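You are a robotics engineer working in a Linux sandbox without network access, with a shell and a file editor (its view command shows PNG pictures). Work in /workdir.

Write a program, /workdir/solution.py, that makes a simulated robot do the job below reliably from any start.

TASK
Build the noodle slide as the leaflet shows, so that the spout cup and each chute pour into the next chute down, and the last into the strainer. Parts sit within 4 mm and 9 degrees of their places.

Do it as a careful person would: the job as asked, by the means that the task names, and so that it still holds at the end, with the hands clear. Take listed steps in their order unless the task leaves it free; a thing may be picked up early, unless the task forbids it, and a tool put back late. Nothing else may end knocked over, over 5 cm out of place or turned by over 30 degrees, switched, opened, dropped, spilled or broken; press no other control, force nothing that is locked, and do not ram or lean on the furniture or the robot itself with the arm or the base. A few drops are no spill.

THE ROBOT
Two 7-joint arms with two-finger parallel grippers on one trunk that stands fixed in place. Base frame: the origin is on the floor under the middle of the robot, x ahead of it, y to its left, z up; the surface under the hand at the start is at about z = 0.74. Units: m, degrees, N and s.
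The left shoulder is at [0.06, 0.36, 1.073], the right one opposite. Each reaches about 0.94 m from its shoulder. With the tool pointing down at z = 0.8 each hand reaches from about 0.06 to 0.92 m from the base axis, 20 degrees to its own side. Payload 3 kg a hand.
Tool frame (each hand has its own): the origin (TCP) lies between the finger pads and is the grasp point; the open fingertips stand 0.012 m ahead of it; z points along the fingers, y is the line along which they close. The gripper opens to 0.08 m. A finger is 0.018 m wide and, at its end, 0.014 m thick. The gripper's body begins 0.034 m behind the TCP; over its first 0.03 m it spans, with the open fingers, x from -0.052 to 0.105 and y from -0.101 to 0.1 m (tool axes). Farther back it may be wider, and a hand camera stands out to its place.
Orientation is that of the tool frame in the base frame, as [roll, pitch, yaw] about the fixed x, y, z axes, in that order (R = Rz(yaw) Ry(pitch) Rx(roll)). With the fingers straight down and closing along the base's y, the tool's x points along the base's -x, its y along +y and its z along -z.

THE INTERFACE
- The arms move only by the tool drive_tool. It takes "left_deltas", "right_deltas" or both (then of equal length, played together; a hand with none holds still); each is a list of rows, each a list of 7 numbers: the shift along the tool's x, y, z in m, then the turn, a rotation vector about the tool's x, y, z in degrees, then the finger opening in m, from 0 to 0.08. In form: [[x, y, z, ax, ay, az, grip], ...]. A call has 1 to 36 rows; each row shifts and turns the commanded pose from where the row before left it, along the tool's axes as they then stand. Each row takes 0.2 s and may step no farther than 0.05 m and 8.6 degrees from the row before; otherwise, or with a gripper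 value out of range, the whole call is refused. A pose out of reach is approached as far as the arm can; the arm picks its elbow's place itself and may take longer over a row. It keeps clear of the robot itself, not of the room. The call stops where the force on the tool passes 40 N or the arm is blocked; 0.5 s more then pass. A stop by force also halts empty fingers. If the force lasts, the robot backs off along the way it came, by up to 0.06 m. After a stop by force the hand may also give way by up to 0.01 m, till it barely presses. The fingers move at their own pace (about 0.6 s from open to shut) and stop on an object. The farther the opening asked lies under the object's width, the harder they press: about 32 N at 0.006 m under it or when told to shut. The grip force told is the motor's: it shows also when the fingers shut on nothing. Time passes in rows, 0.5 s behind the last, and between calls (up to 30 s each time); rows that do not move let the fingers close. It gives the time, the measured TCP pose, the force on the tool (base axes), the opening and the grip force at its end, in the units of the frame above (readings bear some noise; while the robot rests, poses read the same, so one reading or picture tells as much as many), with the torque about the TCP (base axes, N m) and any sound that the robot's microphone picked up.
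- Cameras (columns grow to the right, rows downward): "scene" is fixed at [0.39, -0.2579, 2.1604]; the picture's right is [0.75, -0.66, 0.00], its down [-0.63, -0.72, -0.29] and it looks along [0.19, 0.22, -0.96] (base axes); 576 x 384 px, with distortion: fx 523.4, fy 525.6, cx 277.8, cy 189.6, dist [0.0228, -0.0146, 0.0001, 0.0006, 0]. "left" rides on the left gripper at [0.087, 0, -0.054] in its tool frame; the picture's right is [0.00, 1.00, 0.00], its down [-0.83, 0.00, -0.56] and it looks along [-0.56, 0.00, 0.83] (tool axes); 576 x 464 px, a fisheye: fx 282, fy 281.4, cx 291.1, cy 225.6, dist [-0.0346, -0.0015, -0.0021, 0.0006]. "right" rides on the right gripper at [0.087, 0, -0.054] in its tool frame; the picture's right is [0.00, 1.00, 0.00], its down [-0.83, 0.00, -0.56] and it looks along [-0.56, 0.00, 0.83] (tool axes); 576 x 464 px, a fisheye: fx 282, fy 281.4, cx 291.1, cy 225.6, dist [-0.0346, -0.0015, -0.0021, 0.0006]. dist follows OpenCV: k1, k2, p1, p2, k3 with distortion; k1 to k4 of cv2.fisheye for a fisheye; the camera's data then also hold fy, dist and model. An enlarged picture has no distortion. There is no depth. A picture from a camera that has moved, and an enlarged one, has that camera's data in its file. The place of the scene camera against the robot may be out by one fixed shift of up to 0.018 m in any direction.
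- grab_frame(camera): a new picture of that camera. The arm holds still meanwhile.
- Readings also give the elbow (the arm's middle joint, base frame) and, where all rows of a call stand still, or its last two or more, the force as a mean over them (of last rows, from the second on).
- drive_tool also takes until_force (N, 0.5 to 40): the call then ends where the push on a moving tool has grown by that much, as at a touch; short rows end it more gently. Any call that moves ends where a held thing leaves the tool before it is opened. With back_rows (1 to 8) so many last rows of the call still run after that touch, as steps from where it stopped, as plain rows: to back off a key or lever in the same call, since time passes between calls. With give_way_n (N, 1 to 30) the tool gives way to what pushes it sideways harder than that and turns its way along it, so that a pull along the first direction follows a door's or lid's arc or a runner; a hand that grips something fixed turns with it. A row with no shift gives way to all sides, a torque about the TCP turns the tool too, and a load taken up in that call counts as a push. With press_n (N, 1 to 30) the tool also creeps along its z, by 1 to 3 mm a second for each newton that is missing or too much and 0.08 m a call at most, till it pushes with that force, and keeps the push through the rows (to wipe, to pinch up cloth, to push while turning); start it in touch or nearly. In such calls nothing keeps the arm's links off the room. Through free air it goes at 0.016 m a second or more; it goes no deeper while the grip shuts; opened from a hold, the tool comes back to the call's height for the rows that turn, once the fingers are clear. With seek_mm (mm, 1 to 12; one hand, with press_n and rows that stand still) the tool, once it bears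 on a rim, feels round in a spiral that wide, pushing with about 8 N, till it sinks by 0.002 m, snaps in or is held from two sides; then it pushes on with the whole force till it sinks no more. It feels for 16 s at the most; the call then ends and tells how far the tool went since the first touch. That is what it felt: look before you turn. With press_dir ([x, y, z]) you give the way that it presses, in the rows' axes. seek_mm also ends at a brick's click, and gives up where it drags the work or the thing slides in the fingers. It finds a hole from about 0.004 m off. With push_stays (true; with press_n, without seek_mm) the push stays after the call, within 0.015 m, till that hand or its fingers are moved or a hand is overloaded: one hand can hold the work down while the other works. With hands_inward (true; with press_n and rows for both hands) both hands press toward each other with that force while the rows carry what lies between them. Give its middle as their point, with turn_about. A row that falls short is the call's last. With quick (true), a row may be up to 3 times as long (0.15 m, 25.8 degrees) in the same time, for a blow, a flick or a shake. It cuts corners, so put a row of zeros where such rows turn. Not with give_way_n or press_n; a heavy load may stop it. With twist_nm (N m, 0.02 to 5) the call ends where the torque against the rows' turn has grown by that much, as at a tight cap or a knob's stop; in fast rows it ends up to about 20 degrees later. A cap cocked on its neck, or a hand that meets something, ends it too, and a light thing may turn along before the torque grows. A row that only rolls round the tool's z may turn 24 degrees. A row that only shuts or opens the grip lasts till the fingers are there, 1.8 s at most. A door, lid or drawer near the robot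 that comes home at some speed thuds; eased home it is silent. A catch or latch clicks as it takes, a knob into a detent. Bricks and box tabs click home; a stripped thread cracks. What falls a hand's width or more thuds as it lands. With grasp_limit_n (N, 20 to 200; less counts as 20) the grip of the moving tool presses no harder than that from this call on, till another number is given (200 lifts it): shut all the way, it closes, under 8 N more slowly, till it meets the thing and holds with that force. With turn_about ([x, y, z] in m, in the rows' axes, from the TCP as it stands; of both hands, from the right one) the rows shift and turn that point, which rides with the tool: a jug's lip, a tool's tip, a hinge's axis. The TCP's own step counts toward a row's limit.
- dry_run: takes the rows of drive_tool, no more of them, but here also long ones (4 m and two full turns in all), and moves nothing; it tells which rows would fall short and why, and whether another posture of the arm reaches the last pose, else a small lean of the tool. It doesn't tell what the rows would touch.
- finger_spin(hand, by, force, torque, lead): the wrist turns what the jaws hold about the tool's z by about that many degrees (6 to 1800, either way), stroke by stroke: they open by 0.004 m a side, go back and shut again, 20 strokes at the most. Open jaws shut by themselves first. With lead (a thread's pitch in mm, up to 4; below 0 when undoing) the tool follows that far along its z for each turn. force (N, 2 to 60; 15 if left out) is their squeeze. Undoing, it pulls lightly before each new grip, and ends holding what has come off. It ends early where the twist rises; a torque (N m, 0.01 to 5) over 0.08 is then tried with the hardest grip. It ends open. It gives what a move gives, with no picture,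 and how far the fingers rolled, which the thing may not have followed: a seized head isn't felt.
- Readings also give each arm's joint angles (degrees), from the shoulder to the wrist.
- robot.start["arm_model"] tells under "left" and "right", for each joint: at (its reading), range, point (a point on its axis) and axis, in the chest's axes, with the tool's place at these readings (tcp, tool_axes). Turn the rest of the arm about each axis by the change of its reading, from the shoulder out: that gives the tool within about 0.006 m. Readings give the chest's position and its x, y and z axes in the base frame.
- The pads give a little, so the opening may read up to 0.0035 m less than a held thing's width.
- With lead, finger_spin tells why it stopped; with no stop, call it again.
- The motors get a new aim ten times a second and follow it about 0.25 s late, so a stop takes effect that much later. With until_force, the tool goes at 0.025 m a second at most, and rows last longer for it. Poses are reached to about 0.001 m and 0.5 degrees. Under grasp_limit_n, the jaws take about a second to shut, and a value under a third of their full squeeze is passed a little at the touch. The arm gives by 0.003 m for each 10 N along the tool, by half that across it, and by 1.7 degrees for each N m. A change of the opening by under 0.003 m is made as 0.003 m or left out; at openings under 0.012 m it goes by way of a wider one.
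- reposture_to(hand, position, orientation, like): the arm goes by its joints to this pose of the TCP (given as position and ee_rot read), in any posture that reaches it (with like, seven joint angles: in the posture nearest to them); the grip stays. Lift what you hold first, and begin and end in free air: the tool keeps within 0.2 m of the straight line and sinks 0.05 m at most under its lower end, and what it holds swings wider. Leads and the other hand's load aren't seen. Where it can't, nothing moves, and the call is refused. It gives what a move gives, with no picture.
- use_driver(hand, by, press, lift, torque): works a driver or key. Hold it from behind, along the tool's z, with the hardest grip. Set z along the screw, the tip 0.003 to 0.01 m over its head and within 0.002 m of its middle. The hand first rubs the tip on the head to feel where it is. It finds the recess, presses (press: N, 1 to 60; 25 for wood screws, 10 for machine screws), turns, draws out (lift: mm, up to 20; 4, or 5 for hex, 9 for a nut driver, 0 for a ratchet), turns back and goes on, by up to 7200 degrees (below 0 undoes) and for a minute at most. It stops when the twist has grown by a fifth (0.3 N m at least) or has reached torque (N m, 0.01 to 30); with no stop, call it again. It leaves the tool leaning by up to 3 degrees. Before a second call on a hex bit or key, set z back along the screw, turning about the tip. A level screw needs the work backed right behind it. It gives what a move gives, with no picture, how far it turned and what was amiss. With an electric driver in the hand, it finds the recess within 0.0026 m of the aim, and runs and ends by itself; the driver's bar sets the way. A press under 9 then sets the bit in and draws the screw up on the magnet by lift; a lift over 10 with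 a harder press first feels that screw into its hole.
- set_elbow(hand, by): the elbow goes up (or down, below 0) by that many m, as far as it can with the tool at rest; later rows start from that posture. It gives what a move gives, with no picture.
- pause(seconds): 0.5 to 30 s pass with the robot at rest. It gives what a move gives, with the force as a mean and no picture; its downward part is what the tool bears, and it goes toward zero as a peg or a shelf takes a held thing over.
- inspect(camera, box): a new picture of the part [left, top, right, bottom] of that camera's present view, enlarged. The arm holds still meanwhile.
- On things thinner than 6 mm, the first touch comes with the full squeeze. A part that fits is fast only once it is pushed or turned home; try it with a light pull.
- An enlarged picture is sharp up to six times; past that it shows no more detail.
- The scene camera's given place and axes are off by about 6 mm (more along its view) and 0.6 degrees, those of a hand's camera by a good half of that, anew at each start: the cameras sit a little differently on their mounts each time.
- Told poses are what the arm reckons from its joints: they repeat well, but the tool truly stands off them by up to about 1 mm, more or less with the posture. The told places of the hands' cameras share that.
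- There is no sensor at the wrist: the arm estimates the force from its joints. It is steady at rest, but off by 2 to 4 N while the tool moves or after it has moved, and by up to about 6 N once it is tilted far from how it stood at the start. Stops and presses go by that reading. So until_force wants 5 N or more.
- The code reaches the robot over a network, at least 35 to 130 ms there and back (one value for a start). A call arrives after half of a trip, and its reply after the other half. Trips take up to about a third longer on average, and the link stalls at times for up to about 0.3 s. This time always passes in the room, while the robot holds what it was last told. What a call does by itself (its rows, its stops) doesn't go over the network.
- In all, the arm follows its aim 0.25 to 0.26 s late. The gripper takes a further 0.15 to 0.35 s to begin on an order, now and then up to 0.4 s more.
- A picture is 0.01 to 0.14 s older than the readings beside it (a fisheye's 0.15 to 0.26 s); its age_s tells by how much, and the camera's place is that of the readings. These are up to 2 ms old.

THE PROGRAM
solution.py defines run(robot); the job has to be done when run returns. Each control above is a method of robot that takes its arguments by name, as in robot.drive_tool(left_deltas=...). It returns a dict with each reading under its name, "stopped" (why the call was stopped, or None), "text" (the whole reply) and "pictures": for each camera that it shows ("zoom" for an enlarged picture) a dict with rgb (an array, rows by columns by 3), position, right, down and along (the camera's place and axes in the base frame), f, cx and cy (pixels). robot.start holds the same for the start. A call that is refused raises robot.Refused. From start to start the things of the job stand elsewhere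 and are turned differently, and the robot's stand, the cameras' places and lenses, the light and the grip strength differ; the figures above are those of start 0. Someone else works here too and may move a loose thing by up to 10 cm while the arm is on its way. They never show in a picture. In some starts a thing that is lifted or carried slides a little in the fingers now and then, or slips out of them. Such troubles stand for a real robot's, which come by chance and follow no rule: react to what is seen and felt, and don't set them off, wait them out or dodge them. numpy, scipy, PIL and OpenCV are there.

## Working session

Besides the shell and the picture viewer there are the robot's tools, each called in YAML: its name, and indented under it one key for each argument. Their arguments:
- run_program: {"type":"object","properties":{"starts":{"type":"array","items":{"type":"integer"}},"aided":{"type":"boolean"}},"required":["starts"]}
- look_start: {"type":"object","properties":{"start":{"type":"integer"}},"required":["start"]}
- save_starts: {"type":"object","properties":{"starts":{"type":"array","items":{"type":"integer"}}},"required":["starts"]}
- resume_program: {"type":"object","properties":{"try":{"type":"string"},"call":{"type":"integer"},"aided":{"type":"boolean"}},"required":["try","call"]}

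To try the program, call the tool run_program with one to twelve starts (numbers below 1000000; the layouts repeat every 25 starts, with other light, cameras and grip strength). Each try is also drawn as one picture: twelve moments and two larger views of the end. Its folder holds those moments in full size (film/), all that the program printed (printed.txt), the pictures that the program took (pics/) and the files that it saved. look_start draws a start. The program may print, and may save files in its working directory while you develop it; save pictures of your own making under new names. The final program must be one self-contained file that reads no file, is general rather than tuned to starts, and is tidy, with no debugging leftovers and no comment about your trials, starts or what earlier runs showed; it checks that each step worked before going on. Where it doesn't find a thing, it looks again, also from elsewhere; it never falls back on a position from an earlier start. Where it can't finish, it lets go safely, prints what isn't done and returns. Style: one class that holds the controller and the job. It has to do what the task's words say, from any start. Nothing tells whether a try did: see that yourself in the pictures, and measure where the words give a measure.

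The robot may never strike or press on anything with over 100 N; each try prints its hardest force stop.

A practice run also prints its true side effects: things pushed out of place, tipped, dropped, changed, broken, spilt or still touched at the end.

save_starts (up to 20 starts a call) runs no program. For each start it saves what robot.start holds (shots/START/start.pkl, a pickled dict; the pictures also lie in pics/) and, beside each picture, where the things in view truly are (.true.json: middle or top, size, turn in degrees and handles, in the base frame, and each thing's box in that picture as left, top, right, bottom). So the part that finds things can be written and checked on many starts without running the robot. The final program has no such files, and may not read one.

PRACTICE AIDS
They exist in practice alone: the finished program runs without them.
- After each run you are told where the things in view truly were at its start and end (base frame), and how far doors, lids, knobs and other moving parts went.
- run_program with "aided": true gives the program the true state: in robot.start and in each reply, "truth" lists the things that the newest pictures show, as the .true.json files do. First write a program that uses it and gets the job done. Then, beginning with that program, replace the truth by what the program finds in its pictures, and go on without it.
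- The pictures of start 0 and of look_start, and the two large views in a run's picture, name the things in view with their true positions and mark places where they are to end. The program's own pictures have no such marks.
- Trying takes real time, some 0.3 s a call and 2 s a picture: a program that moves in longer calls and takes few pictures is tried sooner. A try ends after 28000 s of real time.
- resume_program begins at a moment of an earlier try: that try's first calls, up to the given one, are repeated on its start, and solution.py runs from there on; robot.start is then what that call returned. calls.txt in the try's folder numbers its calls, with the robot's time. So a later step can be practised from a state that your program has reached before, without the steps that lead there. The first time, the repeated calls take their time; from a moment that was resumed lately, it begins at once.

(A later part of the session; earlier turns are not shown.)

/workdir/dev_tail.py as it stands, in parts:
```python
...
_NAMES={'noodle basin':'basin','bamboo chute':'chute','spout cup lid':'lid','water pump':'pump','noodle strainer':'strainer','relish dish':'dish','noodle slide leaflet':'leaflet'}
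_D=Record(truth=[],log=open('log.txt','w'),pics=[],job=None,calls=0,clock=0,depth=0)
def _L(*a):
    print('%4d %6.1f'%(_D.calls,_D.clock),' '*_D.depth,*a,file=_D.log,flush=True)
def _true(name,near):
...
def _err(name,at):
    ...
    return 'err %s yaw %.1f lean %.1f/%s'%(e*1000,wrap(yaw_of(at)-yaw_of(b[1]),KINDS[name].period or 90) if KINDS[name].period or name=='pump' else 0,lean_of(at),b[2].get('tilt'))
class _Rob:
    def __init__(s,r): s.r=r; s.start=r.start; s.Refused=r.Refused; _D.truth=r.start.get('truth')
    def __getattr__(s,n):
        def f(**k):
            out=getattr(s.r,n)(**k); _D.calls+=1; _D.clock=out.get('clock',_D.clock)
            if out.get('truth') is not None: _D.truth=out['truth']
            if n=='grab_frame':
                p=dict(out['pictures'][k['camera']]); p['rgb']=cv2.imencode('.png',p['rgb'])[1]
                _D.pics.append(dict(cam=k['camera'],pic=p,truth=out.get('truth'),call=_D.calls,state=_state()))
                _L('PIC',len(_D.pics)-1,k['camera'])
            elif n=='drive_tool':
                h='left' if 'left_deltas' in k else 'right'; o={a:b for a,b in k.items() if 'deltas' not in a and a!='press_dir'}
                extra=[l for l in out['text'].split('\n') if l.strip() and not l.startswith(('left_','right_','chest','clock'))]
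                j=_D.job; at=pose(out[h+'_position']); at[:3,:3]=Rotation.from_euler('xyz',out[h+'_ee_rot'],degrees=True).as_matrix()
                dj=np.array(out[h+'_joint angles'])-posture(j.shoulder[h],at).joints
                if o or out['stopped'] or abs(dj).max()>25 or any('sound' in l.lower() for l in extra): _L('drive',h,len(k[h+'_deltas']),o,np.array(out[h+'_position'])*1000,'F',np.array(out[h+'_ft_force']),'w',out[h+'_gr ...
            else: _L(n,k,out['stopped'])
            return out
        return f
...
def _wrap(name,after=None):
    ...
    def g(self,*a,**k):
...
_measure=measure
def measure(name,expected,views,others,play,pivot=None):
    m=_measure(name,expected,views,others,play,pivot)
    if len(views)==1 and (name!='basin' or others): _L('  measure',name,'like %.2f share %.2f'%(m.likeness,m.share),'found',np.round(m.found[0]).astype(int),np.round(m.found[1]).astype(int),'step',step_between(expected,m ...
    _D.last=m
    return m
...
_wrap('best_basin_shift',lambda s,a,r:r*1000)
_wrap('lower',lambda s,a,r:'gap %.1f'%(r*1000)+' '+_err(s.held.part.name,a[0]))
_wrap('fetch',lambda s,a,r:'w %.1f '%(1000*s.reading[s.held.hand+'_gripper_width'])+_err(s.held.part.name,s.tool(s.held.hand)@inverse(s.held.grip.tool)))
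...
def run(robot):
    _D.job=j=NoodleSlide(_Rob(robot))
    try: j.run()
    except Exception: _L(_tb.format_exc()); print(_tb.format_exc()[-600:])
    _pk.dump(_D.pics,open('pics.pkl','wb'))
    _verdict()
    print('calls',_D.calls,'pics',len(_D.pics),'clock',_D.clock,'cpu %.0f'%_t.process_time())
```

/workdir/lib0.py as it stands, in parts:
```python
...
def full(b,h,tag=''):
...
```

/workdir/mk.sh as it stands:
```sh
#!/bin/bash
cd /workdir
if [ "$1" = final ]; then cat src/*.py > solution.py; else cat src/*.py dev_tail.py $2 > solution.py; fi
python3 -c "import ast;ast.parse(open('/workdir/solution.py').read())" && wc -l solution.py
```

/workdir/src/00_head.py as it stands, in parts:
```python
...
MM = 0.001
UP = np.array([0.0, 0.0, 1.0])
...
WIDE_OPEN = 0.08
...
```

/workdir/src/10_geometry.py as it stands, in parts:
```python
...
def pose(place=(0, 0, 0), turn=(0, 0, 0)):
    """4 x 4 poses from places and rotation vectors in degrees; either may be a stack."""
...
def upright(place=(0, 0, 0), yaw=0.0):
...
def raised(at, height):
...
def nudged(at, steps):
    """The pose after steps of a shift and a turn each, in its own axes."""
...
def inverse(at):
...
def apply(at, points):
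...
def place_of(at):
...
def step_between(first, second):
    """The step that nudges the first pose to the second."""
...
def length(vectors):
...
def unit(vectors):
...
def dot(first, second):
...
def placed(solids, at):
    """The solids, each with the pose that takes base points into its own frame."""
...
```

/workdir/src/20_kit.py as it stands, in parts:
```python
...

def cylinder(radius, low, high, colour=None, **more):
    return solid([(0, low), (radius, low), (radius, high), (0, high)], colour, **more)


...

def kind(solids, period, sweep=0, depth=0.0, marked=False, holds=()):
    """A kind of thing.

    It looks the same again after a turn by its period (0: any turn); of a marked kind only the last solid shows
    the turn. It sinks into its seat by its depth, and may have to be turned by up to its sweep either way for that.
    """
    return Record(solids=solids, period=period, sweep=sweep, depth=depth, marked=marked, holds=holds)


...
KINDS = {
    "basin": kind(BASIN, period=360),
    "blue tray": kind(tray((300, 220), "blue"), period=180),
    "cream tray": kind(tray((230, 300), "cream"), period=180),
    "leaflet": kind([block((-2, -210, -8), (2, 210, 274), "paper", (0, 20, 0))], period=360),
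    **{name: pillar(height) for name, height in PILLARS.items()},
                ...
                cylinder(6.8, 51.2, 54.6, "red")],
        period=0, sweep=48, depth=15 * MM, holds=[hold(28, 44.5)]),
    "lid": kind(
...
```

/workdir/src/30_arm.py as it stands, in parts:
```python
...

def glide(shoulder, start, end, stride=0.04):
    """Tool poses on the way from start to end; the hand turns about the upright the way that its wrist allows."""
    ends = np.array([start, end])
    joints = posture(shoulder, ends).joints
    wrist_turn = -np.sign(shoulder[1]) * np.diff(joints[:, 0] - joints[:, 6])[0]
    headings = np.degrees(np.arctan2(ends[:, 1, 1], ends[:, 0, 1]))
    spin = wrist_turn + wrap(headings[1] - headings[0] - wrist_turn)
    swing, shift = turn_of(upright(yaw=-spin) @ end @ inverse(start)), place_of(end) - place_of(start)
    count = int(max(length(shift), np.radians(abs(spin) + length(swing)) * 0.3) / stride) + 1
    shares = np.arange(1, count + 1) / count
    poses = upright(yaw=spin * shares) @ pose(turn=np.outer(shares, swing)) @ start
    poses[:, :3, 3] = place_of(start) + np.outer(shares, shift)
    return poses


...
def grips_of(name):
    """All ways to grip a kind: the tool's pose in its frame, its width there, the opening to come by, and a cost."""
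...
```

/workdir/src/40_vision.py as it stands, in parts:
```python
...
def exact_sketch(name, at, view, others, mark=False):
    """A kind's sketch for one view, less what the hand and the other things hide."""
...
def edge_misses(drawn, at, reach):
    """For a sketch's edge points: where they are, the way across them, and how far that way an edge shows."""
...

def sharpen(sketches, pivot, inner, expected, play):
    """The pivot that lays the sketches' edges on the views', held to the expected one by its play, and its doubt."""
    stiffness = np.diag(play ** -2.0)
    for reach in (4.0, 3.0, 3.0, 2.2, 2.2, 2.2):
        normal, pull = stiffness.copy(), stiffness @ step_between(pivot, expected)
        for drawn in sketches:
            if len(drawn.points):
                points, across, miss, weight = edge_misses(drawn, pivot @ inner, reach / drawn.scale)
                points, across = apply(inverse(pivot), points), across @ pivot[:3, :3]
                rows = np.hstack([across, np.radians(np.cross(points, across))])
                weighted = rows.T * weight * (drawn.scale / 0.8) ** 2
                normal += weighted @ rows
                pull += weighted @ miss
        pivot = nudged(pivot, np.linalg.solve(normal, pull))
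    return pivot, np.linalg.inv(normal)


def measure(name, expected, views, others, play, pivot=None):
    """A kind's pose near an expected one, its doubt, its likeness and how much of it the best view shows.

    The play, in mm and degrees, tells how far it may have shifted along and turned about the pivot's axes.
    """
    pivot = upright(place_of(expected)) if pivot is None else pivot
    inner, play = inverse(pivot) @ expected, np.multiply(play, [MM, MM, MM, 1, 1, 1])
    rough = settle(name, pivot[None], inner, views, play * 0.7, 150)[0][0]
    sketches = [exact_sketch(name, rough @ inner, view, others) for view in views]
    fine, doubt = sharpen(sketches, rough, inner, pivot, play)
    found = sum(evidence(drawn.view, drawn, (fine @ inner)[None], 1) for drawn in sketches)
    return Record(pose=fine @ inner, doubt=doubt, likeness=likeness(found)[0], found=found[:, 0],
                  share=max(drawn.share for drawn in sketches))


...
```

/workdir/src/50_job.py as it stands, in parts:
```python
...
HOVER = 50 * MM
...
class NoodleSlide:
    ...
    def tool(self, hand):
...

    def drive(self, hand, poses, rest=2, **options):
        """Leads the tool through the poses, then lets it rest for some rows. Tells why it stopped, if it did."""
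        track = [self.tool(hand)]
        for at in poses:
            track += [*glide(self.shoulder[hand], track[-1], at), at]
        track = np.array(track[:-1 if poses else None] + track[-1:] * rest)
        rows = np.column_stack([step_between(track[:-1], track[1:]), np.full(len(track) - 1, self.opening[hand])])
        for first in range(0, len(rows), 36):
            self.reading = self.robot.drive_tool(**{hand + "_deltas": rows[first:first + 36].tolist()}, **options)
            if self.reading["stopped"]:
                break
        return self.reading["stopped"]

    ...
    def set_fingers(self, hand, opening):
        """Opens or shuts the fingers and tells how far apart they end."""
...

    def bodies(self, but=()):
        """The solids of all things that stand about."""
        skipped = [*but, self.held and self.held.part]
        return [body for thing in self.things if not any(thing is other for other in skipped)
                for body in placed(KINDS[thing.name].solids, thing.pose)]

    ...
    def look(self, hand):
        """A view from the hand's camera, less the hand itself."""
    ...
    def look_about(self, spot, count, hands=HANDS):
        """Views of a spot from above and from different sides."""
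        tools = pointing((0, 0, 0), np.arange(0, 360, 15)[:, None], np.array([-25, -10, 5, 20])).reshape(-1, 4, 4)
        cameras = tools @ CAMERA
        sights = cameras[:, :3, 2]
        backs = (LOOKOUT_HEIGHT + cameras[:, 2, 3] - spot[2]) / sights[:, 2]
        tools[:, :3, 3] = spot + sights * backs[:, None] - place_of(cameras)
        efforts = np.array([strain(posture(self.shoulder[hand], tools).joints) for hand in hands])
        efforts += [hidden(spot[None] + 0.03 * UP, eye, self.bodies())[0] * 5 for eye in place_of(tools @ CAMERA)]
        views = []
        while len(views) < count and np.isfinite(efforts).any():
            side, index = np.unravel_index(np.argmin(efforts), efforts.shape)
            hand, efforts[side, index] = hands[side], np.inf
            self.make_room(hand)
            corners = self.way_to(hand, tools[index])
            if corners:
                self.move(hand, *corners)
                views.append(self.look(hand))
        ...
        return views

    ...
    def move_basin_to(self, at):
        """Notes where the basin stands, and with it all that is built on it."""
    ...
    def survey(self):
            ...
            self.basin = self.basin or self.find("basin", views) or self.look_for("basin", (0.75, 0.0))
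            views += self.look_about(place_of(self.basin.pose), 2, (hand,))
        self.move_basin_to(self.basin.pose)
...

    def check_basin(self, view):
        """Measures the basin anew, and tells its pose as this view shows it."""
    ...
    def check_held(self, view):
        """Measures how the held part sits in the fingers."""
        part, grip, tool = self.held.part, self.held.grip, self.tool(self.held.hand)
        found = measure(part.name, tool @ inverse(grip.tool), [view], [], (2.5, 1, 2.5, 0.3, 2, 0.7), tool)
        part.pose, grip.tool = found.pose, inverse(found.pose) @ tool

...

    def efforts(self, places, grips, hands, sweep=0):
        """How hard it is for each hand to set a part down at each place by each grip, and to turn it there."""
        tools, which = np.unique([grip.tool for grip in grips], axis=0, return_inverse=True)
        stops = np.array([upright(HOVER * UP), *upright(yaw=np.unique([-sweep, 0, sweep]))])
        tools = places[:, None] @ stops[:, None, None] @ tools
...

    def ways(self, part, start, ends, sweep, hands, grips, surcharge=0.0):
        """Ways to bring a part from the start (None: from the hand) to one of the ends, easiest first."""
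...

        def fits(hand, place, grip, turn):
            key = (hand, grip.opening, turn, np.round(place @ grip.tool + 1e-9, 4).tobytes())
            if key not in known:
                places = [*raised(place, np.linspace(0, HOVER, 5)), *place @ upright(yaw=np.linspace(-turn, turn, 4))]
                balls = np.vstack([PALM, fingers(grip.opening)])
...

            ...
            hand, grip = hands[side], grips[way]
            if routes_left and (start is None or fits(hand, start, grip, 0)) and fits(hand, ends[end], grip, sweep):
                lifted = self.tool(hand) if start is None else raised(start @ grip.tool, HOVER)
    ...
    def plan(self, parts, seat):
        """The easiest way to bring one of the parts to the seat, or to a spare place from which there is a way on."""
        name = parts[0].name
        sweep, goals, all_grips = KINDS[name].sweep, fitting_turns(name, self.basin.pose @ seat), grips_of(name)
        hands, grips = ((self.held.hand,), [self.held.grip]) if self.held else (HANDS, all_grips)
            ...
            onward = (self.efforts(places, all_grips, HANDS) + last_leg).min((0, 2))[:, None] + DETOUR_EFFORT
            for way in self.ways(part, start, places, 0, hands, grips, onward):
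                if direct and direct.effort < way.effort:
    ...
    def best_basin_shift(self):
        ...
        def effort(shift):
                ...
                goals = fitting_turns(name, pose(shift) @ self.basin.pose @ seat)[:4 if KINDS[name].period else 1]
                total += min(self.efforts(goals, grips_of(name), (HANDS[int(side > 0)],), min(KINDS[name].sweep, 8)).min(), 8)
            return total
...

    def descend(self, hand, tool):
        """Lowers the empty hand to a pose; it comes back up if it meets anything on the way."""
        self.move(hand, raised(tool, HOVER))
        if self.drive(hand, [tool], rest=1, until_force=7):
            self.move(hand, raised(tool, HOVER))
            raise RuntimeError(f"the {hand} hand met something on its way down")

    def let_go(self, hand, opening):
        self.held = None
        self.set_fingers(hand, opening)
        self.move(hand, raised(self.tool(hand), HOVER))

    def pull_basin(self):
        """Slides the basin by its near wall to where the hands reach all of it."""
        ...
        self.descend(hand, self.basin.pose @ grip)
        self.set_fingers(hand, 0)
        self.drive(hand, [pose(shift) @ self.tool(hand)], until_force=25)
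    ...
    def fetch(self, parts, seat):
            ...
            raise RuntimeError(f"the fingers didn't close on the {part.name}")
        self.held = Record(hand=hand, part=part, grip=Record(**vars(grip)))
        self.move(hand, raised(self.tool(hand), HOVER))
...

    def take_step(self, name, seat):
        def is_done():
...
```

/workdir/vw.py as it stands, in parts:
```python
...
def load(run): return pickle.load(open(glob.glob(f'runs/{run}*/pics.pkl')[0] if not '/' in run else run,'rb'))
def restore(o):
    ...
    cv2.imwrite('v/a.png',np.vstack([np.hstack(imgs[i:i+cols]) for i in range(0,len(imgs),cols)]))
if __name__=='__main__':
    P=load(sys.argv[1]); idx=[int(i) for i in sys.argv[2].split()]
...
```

View /workdir/v/a.png

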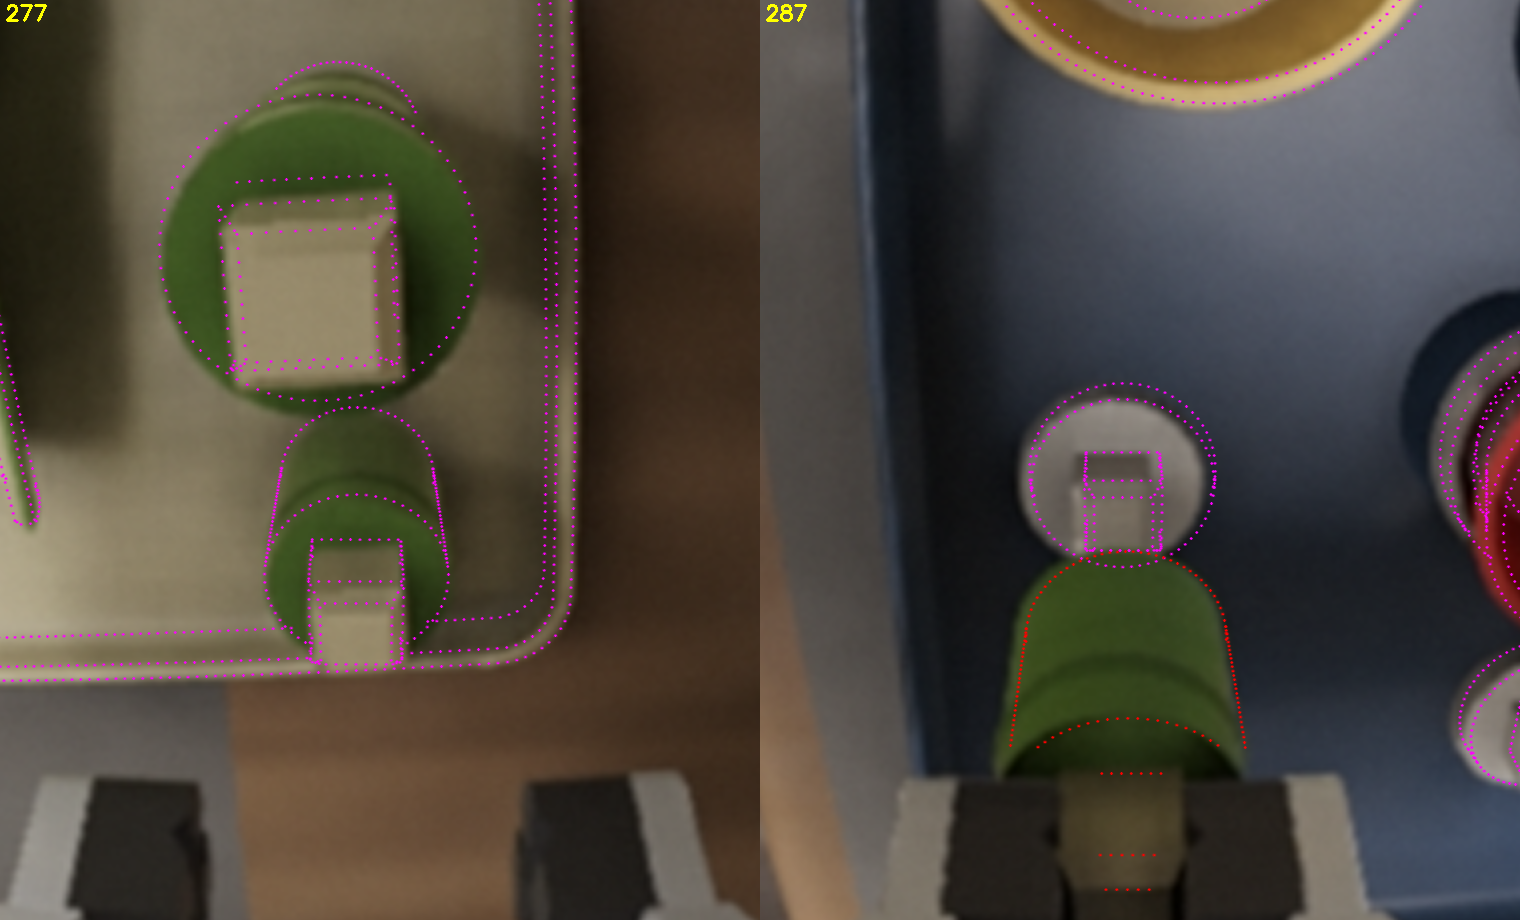

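```bash
cd /workdir && python3 - <<'EOF'
v=open('src/40_vision.py').read()
a=v.index('def sharpen('); b=v.index('def measure(')
v=v[:a]+'''def sharpen(sketches, pivot, inner, expected, play):
    """The pivot that lays the sketches' edges on the views', held to the expected one by its play, and its doubt.

    Blur and shade make a thing look a little larger or smaller, so each view may swell it by a fraction of a mm.
    """
    stiffness = np.diag(play ** -2.0)
    for reach in (4.0, 3.0, 3.0, 2.2, 2.2, 2.2):
        normal, pull = stiffness.copy(), stiffness @ step_between(pivot, expected)
        for drawn in sketches:
            points, across, miss, weight = edge_misses(drawn, pivot @ inner, reach / drawn.scale)
            if len(points) > 5:
                points, across = apply(inverse(pivot), points), across @ pivot[:3, :3]
                swell = dot(across, points - points.mean(0))
                rows = np.column_stack([across, np.radians(np.cross(points, across)), miss, unit(swell) * len(swell) ** 0.5])
                sums = rows.T * weight * (drawn.scale / 1.2) ** 2 @ rows
                sums -= np.outer(sums[7], sums[7]) / (sums[7, 7] + (0.4 * MM) ** -2)
                normal += sums[:6, :6]
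                pull += sums[:6, 6]
        pivot = nudged(pivot, np.linalg.solve(normal, pull))
    return pivot, np.linalg.inv(normal)


'''+v[b:]
v=v.replace('''    sketches = [exact_sketch(name, rough @ inner, view, others) for view in views]
    fine, doubt = sharpen(sketches, rough, inner, pivot, play)''','''    sketches = [exact_sketch(name, rough @ inner, view, others) for view in views]
    fine, doubt = sharpen([drawn for drawn in sketches if len(drawn.points)], rough, inner, pivot, play)''')
open('src/40_vision.py','w').write(v)
EOF
cat > t5.py <<'EOF'
from vw import *
src=open('dev_tail.py').read()
exec(src[src.index('_NAMES='):src.index('class _Rob')].replace("open('log.txt','w')","None"))
if __name__=='__main__':
  P=load(sys.argv[1])
  for i,o in enumerate(P):
    j,v=restore(o); _D.truth=o['truth']
    if not j.held or o['cam']!=j.held.hand: continue
    h=j.held; tool=j.tool(h.hand); n=h.part.name
    nominal=min(grips_of(n),key=lambda g:length(step_between(g.tool,h.grip.tool)*[300,300,300,1,1,1])).tool
    exp=tool@inverse(nominal)
    m=measure(n,exp,[v],[],(1.2,1.5,1.5,0.3,1.5,0.7),tool)
    b=measure('basin',j.basin.pose,[v],j.bodies([j.basin])+placed(KINDS[n].solids,m.pose),(3,3,1,.15,.15,1))
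    print(i,n,'like %.2f'%m.likeness,'step',step_between(tool,m.pose@nominal)*[1e3,1e3,1e3,1,1,1],'sd',np.sqrt(np.diag(m.doubt))*[1e3,1e3,1e3,1,1,1],'\n     prior',_err(n,exp),'| meas',_err(n,m.pose),'| basin',_err('basin',b.pose))
EOF
python3 t5.py 016
```

```text
13 pump like 0.36 step [-0.19  0.95 -0.1   0.03 -0.4  -0.04] sd [0.84 0.11 0.64 0.18 0.16 0.66] 
     prior err [ 0.65  0.29 -0.38] yaw -18.7 lean 0.4/0 | meas err [ 0.2   1.16 -0.24] yaw -18.7 lean 0.6/0 | basin err [0.54 0.79 0.03] yaw 0.1 lean 0.1/0
14 pump like 0.30 step [ 0.03  1.14  0.17  0.07 -0.76 -0.1 ] sd [0.84 0.1  0.64 0.18 0.15 0.66] 
     prior err [0.38 1.01 0.02] yaw -18.7 lean 0.4/0 | meas err [-0.25  1.96 -0.15] yaw -18.6 lean 0.5/0 | basin err [ 0.41  0.9  -0.19] yaw 0.1 lean 0.1/0
17 strainer like 0.40 step [-0.43  1.87 -1.   -0.16  2.35  0.01] sd [0.87 0.12 0.57 0.19 0.13 0.69] 
     prior err [-1.26  1.31 -0.8 ] yaw 0.0 lean 0.3/1 | meas err [-1.96 -0.52  0.24] yaw 0.0 lean 2.4/1 | basin err [-1.6  -0.35 -0.19] yaw 0.1 lean 0.2/0
18 strainer like 0.44 step [-0.06  1.67  0.32 -0.12  0.83  0.01] sd [0.85 0.08 0.64 0.14 0.11 0.69] 
     prior err [-1.89  1.3   0.03] yaw 0.0 lean 2.2/2 | meas err [-2.62 -0.26 -0.31] yaw 0.0 lean 1.4/2 | basin err [-1.53 -0.76 -0.19] yaw 0.1 lean 0.0/0
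21 dish like 0.54 step [ 0.26  1.28  0.65  0.16 -0.17  0.15] sd [0.94 0.09 0.68 0.21 0.23 0.66] 
     prior err [ 0.17 -0.61  0.22] yaw 0.0 lean 0.1/0 | meas err [ 0.54  0.62 -0.38] yaw 0.0 lean 0.3/0 | basin err [ 1.72  0.38 -0.13] yaw 0.1 lean 0.1/0
22 dish like 0.53 step [ 0.16  1.36  0.81 -0.01 -1.    0.  ] sd [0.93 0.09 0.68 0.21 0.22 0.67] 
     prior err [ 0.41 -0.51  0.32] yaw 0.0 lean 0.5/1 | meas err [ 1.08  0.67 -0.45] yaw 0.0 lean 0.5/1 | basin err [ 2.02  0.77 -0.32] yaw 0.0 lean 0.0/0
25 dish like 0.48 step [ 0.27  0.74  0.65 -0.03 -0.27 -0.02] sd [0.94 0.08 0.67 0.22 0.26 0.67] 
     prior err [-0.43  0.62  0.62] yaw 0.0 lean 0.3/1 | meas err [-0.9   1.27  0.03] yaw 0.0 lean 0.6/1 | basin err [ 0.77  1.23 -0.17] yaw 0.0 lean 0.1/0
26 dish like 0.52 step [ 0.05  1.03  0.62 -0.02 -1.07 -0.03] sd [0.93 0.09 0.68 0.22 0.27 0.67] 
     prior err [-0.18  0.13  1.02] yaw 0.0 lean 0.4/0 | meas err [-0.33  1.16  0.43] yaw 0.0 lean 0.8/0 | basin err [ 0.72  1.4  -0.22] yaw 0.0 lean 0.2/0
29 shortest pillar like 0.31 step [ 0.36 -0.73  0.32  0.04 -0.28  0.02] sd [0.87 0.21 0.93 0.26 0.46 0.68] 
     prior err [-0.01  0.79  0.72] yaw -1.1 lean 0.3/0 | meas err [-0.74  1.1   0.46] yaw -1.2 lean 0.2/0 | basin err [-0.84  1.33 -0.13] yaw -0.0 lean 0.0/0
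30 shortest pillar like 0.24 step [ 0.35 -0.58  0.35  0.   -0.42 -0.02] sd [0.87 0.21 0.93 0.26 0.47 0.68] 
     prior err [0.4  1.57 0.63] yaw -0.2 lean 1.4/1 | meas err [-0.18  1.82  0.35] yaw -0.2 lean 1.0/1 | basin err [-0.86  1.4  -0.07] yaw -0.0 lean 0.1/0
31 shortest pillar like 0.32 step [ 0.29 -0.59  0.2   0.02  1.18  0.01] sd [0.89 0.21 0.9  0.26 0.47 0.68] 
     prior err [-0.15  0.42  1.44] yaw 1.2 lean 1.4/3 | meas err [-0.73  1.28  1.33] yaw 1.2 lean 2.6/3 | basin err [-0.64  0.84 -0.13] yaw 0.1 lean 0.1/0
32 shortest pillar like 0.24 step [ 0.32 -0.63  0.24  0.01  1.09 -0.01] sd [0.89 0.21 0.91 0.26 0.47 0.68] 
     prior err [0.54 0.88 1.12] yaw 1.2 lean 0.5/1 | meas err [-0.08  1.73  0.93] yaw 1.2 lean 0.6/1 | basin err [-0.54  0.91 -0.01] yaw 0.1 lean 0.1/0
33 shortest pillar like 0.21 step [ 0.59 -1.33  0.39 -0.    2.5  -0.  ] sd [0.91 0.23 0.91 0.27 0.66 0.69] 
     prior err [ 0.27 -0.65  1.42] yaw 0.3 lean 0.4/4 | meas err [-1.03  1.13  1.18] yaw 0.3 lean 2.4/4 | basin err [-1.52  0.96 -0.16] yaw 0.1 lean 0.0/0
34 shortest pillar like 0.14 step [ 0.22 -0.47  0.21  0.01  0.41  0.01] sd [0.91 0.22 0.9  0.26 0.95 0.68] 
     prior err [ 0.35 -0.62  1.1 ] yaw -0.1 lean 3.3/1 | meas err [-0.12 -0.19  0.89] yaw -0.1 lean 2.9/1 | basin err [-1.6   0.9  -0.14] yaw 0.1 lean 0.1/0
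35 shortest pillar like 0.16 step [ 0.07 -0.4   0.13 -0.02  1.   -0.03] sd [0.91 0.2  0.89 0.25 0.94 0.68] 
     prior err [ 0.32 -0.3   1.08] yaw 0.1 lean 2.9/2 | meas err [-0.06  0.23  0.92] yaw 0.2 lean 2.0/2 | basin err [-0.58  1.22 -0.06] yaw 0.4 lean 0.0/0
36 shortest pillar like 0.11 step [ 0.01 -1.63  0.04  0.22  1.01  0.19] sd [0.91 0.22 0.88 0.27 1.09 0.68] 
     prior err [ 0.44 -1.26  0.56] yaw -0.4 lean 4.3/1 | meas err [-1.29 -0.79  0.44] yaw -0.6 lean 3.2/1 | basin err [-0.39  0.92 -0.01] yaw 0.4 lean 0.1/0
```

```bash
cd /workdir && python3 - <<'EOF'
k=open('src/20_kit.py').read()
k=k.replace('''def kind(solids, period, sweep=0, depth=0.0, marked=False, holds=()):''','''def kind(solids, period, twists=(0,), depth=0.0, marked=False, holds=()):''')
k=k.replace('''It sinks into its seat by its depth, and may have to be turned by up to its sweep either way for that.''','''It sinks into its seat by its depth, at one of its twists.''')
k=k.replace("sweep=sweep","twists=twists").replace("sweep=8","twists=WIGGLE").replace("sweep=48","twists=range(0, 91, 5)")
k=k.replace('''def cylinder(''','''WIGGLE = (0, 4, 8, -4, -8)


def cylinder(''',1)
open('src/20_kit.py','w').write(k)

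j=open('src/50_job.py').read()
a=j.index('    def drive('); b=j.index('    def bodies(')
j=j[:a]+'''    def drive(self, hand, poses=(), opening=None, rest=0, **options):
        """Sets the fingers, leads the tool through the poses and lets it rest. Tells why it stopped, if it did."""
        track = [self.tool(hand)]
        if opening is not None:
            self.opening[hand] = float(min(opening, WIDE_OPEN))
            track.append(track[0])
        for index, at in enumerate(poses):
            track += [*track[-1:] * (index > 0), *glide(self.shoulder[hand], track[-1], at)]
        track = np.array(track + track[-1:] * rest)
        rows = np.column_stack([step_between(track[:-1], track[1:]), np.full(len(track) - 1, self.opening[hand])])
        for first in range(0, len(rows), 36):
            self.reading = self.robot.drive_tool(**{hand + "_deltas": rows[first:first + 36].tolist()}, **options)
            if self.reading["stopped"]:
                break
        return self.reading["stopped"]

    def move(self, hand, *poses, opening=None, rest=2):
        """Drives through free air and makes sure that the tool gets there."""
        for _ in range(2):
            stopped = self.drive(hand, poses, opening, rest)
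            if stopped:
                raise RuntimeError(f"the {hand} hand was stopped: {stopped}")
            poses, opening = poses[-1:], None
            miss = step_between(self.tool(hand), poses[0])
            if length(miss[:3]) < 5 * MM and length(miss[3:]) < 2:
                return
        raise RuntimeError(f"the {hand} hand fell short")

    def shut(self, hand):
        """Shuts the fingers and tells how far apart they end."""
        self.drive(hand, opening=0, rest=1)
        return self.reading[hand + "_gripper_width"]

'''+j[b:]
j=j.replace("def efforts(self, places, grips, hands, sweep=0):","def efforts(self, places, grips, hands, twists=(0,)):")
j=j.replace("*upright(yaw=np.unique([-sweep, 0, sweep]))","*upright(yaw=np.unique(np.linspace(min(twists), max(twists), 3)))")
j=j.replace("def ways(self, part, start, ends, sweep, hands","def ways(self, part, start, ends, twists, hands")
j=j.replace("def fits(hand, place, grip, turn):","def fits(hand, place, grip, turns):").replace("grip.opening, turn, np","grip.opening, turns, np").replace("np.linspace(-turn, turn, 4)","turns")
j=j.replace("fits(hand, start, grip, 0)","fits(hand, start, grip, (0,))").replace("start, places, 0, hands","start, places, (0,), hands")
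j=j.replace("min(KINDS[name].sweep, 8)","KINDS[name].twists[:3]")
j=j.replace("KINDS[name].sweep","KINDS[name].twists").replace("sweep","twists")
j=j.replace("views += self.look_about(place_of(self.basin.pose), 2, (hand,))","views += self.look_about(place_of(self.basin.pose), 1, (hand,))")
j=j.replace("(2.5, 1, 2.5, 0.3, 2, 0.7), tool)","(1.2, 1.5, 2, 0.3, 1.5, 0.7), tool)")
j=j.replace("[:, 2, 3] - spot[2]) / sights[:, 2]","[:, 2, 3] - spot[2]) / sights[:, 2]")
a=j.index('    def descend('); b=j.index('    def pull_basin(')
j=j[:a]+'''    def descend(self, hand, tool):
        """Lowers the empty hand to a pose; it comes back up if it meets anything on the way."""
        if self.drive(hand, [raised(tool, HOVER - 3 * MM), tool], until_force=7):
            self.move(hand, raised(tool, HOVER))
            raise RuntimeError(f"the {hand} hand met something on its way down")

    def let_go(self, hand, opening):
        self.held = None
        self.move(hand, raised(self.tool(hand), HOVER), opening=opening)

'''+j[b:]
j=j.replace("self.set_fingers(hand, 0)","self.shut(hand)")
a=j.index("        self.held = Record(hand=hand"); b=j.index('    def take_step(')
j=j[:a]+'''        askew = step_between(part.pose @ grip.tool, self.tool(hand)) * [1, 0, 1, 0, 1, 0]
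        self.held = Record(hand=hand, part=part, grip=Record(**{**vars(grip), "tool": nudged(grip.tool, askew)}))
        self.move(hand, raised(self.tool(hand), HOVER), rest=0)

    def lower(self, goal, depth, twists=(0,)):
        """Lowers the held part to its goal, and twists it under a light push if need be. Tells at which twist it sank."""
        hand, grip = self.held.hand, self.held.grip.tool
        push = {"press_n": 7, "press_dir": (-UP @ (goal @ grip)[:3, :3]).tolist()}

        def gap():
            return (self.tool(hand) @ inverse(grip))[2, 3] - goal[2, 3]

        self.move(hand, raised(goal, depth + 5 * MM) @ grip, rest=1)
        self.drive(hand, [raised(goal, -3 * MM) @ grip], until_force=6)
        for before, twist in zip((0, *twists), twists):
            if gap() > 1.5 * MM:
                self.drive(hand, [self.tool(hand) @ inverse(grip) @ upright(yaw=twist - before) @ grip], rest=1, **push)
            if 1.5 * MM < gap() < 0.6 * depth:
                self.drive(hand, rest=4, **push)
            if gap() < 3 * MM:
                return twist
        self.move(hand, raised(self.tool(hand), HOVER - gap()))
        raise RuntimeError(f"the {self.held.part.name} didn't sink into its place")

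    def deliver(self, seat):
        """Puts the held part on its seat, or down where another grip can take it over."""
        hand, part, grip = self.held.hand, self.held.part, self.held.grip
        way = self.plan([part], seat)
        turned_seat = inverse(self.basin.pose) @ way.end
        self.move(hand, *way.corners)
        view = self.look(hand)
        self.check_held(view)
        if way.final:
            twist = self.lower(self.check_basin(view) @ turned_seat, KINDS[part.name].depth, KINDS[part.name].twists)
            part.seat = turned_seat @ upright(yaw=twist)
            self.move_basin_to(self.basin.pose)
        else:
            self.lower(way.end, 0)
            part.pose = way.end
        self.let_go(hand, grip.opening)
        view = self.look(hand)
        if way.final:
            self.check_basin(view)
            measure(part.name, part.pose, [view], self.bodies([part]), (2, 2, 2, 1.5, 1.5, 3))

'''+j[b:]
open('src/50_job.py','w').write(j)
r=open('src/30_arm.py').read()
r=r.replace("def glide(shoulder, start, end, stride=0.04):","def glide(shoulder, start, end, stride=0.047):").replace("length(swing)) * 0.3)","length(swing)) * 0.33)")
open('src/30_arm.py','w').write(r)
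d=open('dev_tail.py').read()
d=d.replace("print('%4d %6.1f'%(_D.calls,_D.clock)","print('%4d %6.1f %5.0f'%(_D.calls,_D.clock,_t.time()-_T0)").replace("def _L(","_T0=_t.time()\ndef _L(",1)
d=d.replace("_wrap('lower',lambda s,a,r:'gap %.1f'%(r*1000)+' '","_wrap('lower',lambda s,a,r:'twist %s gap %.1f'%(r,1000*((s.tool(s.held.hand)@inverse(s.held.grip.tool))[2,3]-a[0][2,3]))+' '")
d=d.replace("if o or out['stopped'] or abs(dj).max()>25 or","if o or out['stopped'] or abs(dj).max()>45 or").replace("if abs(dj).max()>25 else","if abs(dj).max()>45 else")
d=d.replace("print('calls',_D.calls,","print('began',_t.strftime('%H:%M:%S',_t.gmtime(_T0)),'wall %.0f'%(_t.time()-_T0),'calls',_D.calls,")
open('dev_tail.py','w').write(d)
EOF
./mk.sh; grep -n "twists" src/50_job.py; export OMP_NUM_THREADS=1; timeout 300 python3 tplan.py 0 6
```

```text
1418 solution.py
264:    def efforts(self, places, grips, hands, twists=(0,)):
267:        stops = np.array([upright(HOVER * UP), *upright(yaw=np.unique(np.linspace(min(twists), max(twists), 3)))])
272:    def ways(self, part, start, ends, twists, hands, grips, surcharge=0.0):
284:        efforts = self.efforts(ends, grips, hands, twists) + surcharge
290:            if routes_left and (start is None or fits(hand, start, grip, (0,))) and fits(hand, ends[end], grip, twists):
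310:        twists, goals, all_grips = KINDS[name].twists, fitting_turns(name, self.basin.pose @ seat), grips_of(name)
313:        ways = [way for part, start in zip(parts, starts) for way in islice(self.ways(part, start, goals, twists, hands, grips), 1)]
317:        last_leg = self.efforts(goals, all_grips, HANDS, twists).min(1, keepdims=True)
324:                if any(self.ways(part, way.end, goals, twists, HANDS, all_grips)):
342:                total += min(self.efforts(goals, grips_of(name), (HANDS[int(side > 0)],), KINDS[name].twists[:3]).min(), 8)
404:    def lower(self, goal, depth, twists=(0,)):
405:        """Lowers the held part to its goal, and twists it under a light push if need be. Tells at which twist it sank."""
414:        for before, twist in zip((0, *twists), twists):
433:            twist = self.lower(self.check_basin(view) @ turned_seat, KINDS[part.name].depth, KINDS[part.name].twists)
0 shift [-0.1  -0.01] t1: t5
6 shift [-0.05  0.01] t2: pump:NONE tallest p*:l0/6.0 spout cup*:r-40/8.9 t11
```

run_program:
  starts: [0,4,9]
  aided: true

```text
start 0: the program ran to its end; ended at 369 s after 175 calls; force stops 0; side effects: none; picture: runs/017_start0/film.png
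truly, at the start (base frame, m): noodle basin middle [0.765, 0.031, 0.756], turned -92.0 degrees; shortest pillar middle [0.724, 0.476, 0.769], turned 2.0 degrees; short pillar middle [0.668, 0.473, 0.793], turned 2.0 degrees; tall pillar middle [0.612, 0.471, 0.818], turned 2.0 degrees; tallest pillar middle [0.556, 0.468, 0.836], turned 2.0 degrees; bamboo chute middle [0.648, 0.251, 0.77], turned 2.0 degrees; bamboo chute middle [0.644, 0.327, 0.77], turned 2.0 degrees; bamboo chute middle [0.641, 0.403, 0.77], turned 2.0 degrees; spout cup middle [0.802, -0.202, 0.775], turned -128.0 degrees; spout cup lid middle [0.684, -0.308, 0.756], turned 176.0 degrees; water pump middle [0.804, -0.319, 0.771], turned 115.0 degrees; noodle strainer middle [0.69, -0.225, 0.764], turned -180.0 degrees; relish dish middle [0.568, -0.222, 0.757], turned 70.0 degrees; relish dish middle [0.577, -0.347, 0.757], turned 42.0 degrees; blue tray middle [0.695, -0.27, 0.747], turned -90.0 degrees; cream tray middle [0.645, 0.357, 0.747], turned 2.0 degrees
truly, at the end (base frame, m): noodle basin middle [0.666, 0.016, 0.756], turned -92.0 degrees; shortest pillar middle [0.59, -0.019, 0.777], turned -92.0 degrees; short pillar middle [0.671, -0.074, 0.801], turned 179.0 degrees; tall pillar middle [0.732, 0.01, 0.826], turned -92.0 degrees; tallest pillar middle [0.734, 0.119, 0.844], turned -92.0 degrees; bamboo chute middle [0.59, -0.021, 0.813], turned 88.0 degrees; bamboo chute middle [0.673, -0.074, 0.862], turned 179.0 degrees; bamboo chute middle [0.732, 0.012, 0.911], turned -91.0 degrees; spout cup middle [0.734, 0.106, 0.953], turned -93.0 degrees; spout cup lid middle [0.735, 0.119, 0.989], turned 89.0 degrees; water pump middle [0.673, 0.126, 0.779], turned -5.0 degrees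; noodle strainer middle [0.602, 0.076, 0.766], turned -163.0 degrees; relish dish middle [0.68, 0.055, 0.777], turned -20.0 degrees; relish dish middle [0.662, -0.009, 0.777], turned 35.0 degrees; cream tray middle [0.645, 0.357, 0.747], turned 2.0 degrees
VERDICT ok
began 13:27:37 wall 764 calls 174 pics 49 clock 369.1 cpu 43

start 4: the program ran to its end; ended at 376 s after 190 calls; force stops 0; side effects: none; picture: runs/017_start4/film.png
truly, at the start (base frame, m): noodle basin middle [0.741, -0.075, 0.756], turned -87.0 degrees; shortest pillar middle [0.739, 0.365, 0.769], turned 0.0 degrees; short pillar middle [0.683, 0.365, 0.793], turned 0.0 degrees; tall pillar middle [0.627, 0.365, 0.818], turned 0.0 degrees; tallest pillar middle [0.571, 0.365, 0.836], turned 0.0 degrees; bamboo chute middle [0.653, 0.144, 0.77], turned 0.0 degrees; bamboo chute middle [0.653, 0.22, 0.77], turned 0.0 degrees; bamboo chute middle [0.653, 0.296, 0.77], turned 0.0 degrees; spout cup middle [0.798, -0.324, 0.775], turned 167.0 degrees; spout cup lid middle [0.661, -0.446, 0.756], turned -96.0 degrees; water pump middle [0.769, -0.454, 0.771], turned 103.0 degrees; noodle strainer middle [0.673, -0.288, 0.764], turned 113.0 degrees; relish dish middle [0.595, -0.325, 0.757], turned 180.0 degrees; relish dish middle [0.595, -0.415, 0.757], turned 180.0 degrees; cream tray middle [0.655, 0.25, 0.747], turned 0.0 degrees; blue tray middle [0.695, -0.37, 0.747], turned -90.0 degrees
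truly, at the end (base frame, m): noodle basin middle [0.638, -0.076, 0.756], turned -87.0 degrees; shortest pillar middle [0.565, -0.117, 0.777], turned -87.0 degrees; short pillar middle [0.65, -0.166, 0.801], turned -177.0 degrees; tall pillar middle [0.704, -0.078, 0.826], turned -178.0 degrees; tallest pillar middle [0.699, 0.032, 0.844], turned 2.0 degrees; bamboo chute middle [0.566, -0.119, 0.813], turned 93.0 degrees; bamboo chute middle [0.652, -0.165, 0.862], turned -178.0 degrees; bamboo chute middle [0.705, -0.076, 0.911], turned -88.0 degrees; spout cup middle [0.699, 0.02, 0.953], turned -88.0 degrees; spout cup lid middle [0.698, 0.033, 0.989], turned -6.0 degrees; water pump middle [0.637, 0.034, 0.779], turned 91.0 degrees; noodle strainer middle [0.571, -0.02, 0.766], turned 42.0 degrees; relish dish middle [0.635, -0.101, 0.777], turned 172.0 degrees; relish dish middle [0.649, -0.038, 0.777], turned 86.0 degrees
VERDICT ok
began 13:27:36 wall 771 calls 189 pics 49 clock 375.9 cpu 45

start 9: the program ran to its end; ended at 290 s after 171 calls; force stops 0; side effects: slide middle is still touched; picture: runs/017_start9/film.png
truly, at the start (base frame, m): noodle basin middle [0.749, 0.015, 0.756], turned -91.0 degrees; shortest pillar middle [0.739, 0.465, 0.769], turned 0.0 degrees; short pillar middle [0.683, 0.465, 0.793], turned 0.0 degrees; tall pillar middle [0.627, 0.465, 0.818], turned 0.0 degrees; tallest pillar middle [0.571, 0.465, 0.836], turned 0.0 degrees; bamboo chute middle [0.628, 0.248, 0.77], turned -1.0 degrees; bamboo chute middle [0.653, 0.32, 0.77], turned 0.0 degrees; bamboo chute middle [0.653, 0.396, 0.77], turned 0.0 degrees; spout cup middle [0.898, -0.274, 0.771], turned -55.0 degrees; spout cup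 lid middle [0.724, -0.311, 0.756], turned -96.0 degrees; water pump middle [0.885, -0.358, 0.768], turned -91.0 degrees; noodle strainer middle [0.757, -0.222, 0.764], turned 27.0 degrees; relish dish middle [0.577, -0.199, 0.757], turned 131.0 degrees; relish dish middle [0.586, -0.347, 0.757], turned 81.0 degrees; blue tray middle [0.695, -0.27, 0.747], turned -90.0 degrees; cream tray middle [0.655, 0.35, 0.747], turned 0.0 degrees
truly, at the end (base frame, m): noodle basin middle [0.683, 0.005, 0.756], turned -98.0 degrees; shortest pillar middle [0.603, -0.022, 0.777], turned -98.0 degrees; short pillar middle [0.689, -0.08, 0.846], turned 169.0 degrees; tall pillar middle [0.627, 0.465, 0.818], turned 0.0 degrees; tallest pillar middle [0.571, 0.465, 0.836], turned 0.0 degrees; bamboo chute middle [0.603, -0.024, 0.813], turned 82.0 degrees; bamboo chute middle [0.653, 0.32, 0.77], turned 0.0 degrees; bamboo chute middle [0.653, 0.396, 0.77], turned 0.0 degrees; spout cup middle [0.898, -0.274, 0.771], turned -55.0 degrees; spout cup lid middle [0.724, -0.311, 0.756], turned -96.0 degrees; water pump middle [0.702, 0.113, 0.78], turned -8.0 degrees; noodle strainer middle [0.627, 0.071, 0.766], turned -31.0 degrees; relish dish middle [0.7, 0.041, 0.777], turned 71.0 degrees; relish dish middle [0.676, -0.02, 0.781], turned 1.0 degrees; blue tray middle [0.695, -0.27, 0.747], turned -90.0 degrees; noodle slide leaflet middle [1.07, 0.019, 0.873], turned -81.0 degrees
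the short pillar didn't sink into its place
the short pillar didn't sink into its place
the short pillar didn't sink into its place
the short pillar didn't sink into its place
Traceback (most recent call last):
  File "solution.py", line 1414, in run
    try: j.run()
         ~~~~~^^
  File "solution.py", line 1320, in run
    self.take_step(name, seat)
    ~~~~~~~~~~~~~~^^^^^^^^^^^^
  File "solution.py", line 1379, in g
    try: r=f(self,*a,**k)
           ~^^^^^^^^^^^^^
  File "solution.py", line 1314, in take_step
    raise RuntimeError(f"the {name} isn't in its place")
RuntimeError: the short pillar isn't in its place

VERDICT ['dish [ 0.4  0.  -4. ] 0', 'short pillar [10.  5. 44.] -3', 'chute [-75.8  62.4 -49. ] -90', 'tall pillar [-120.7  473.5   -8. ] 8', 'chute [-144.6  -14.1  -98. ] -180', 'tallest pillar [-191.4  364.6   -8. ] 8', 'spout cup [ 128.2 -363.9 -182. ] 43', 'lid [ -38.4 -411.4 -233.2] 0']
began 13:27:37 wall 718 calls 170 pics 33 clock 290.2 cpu 39
```

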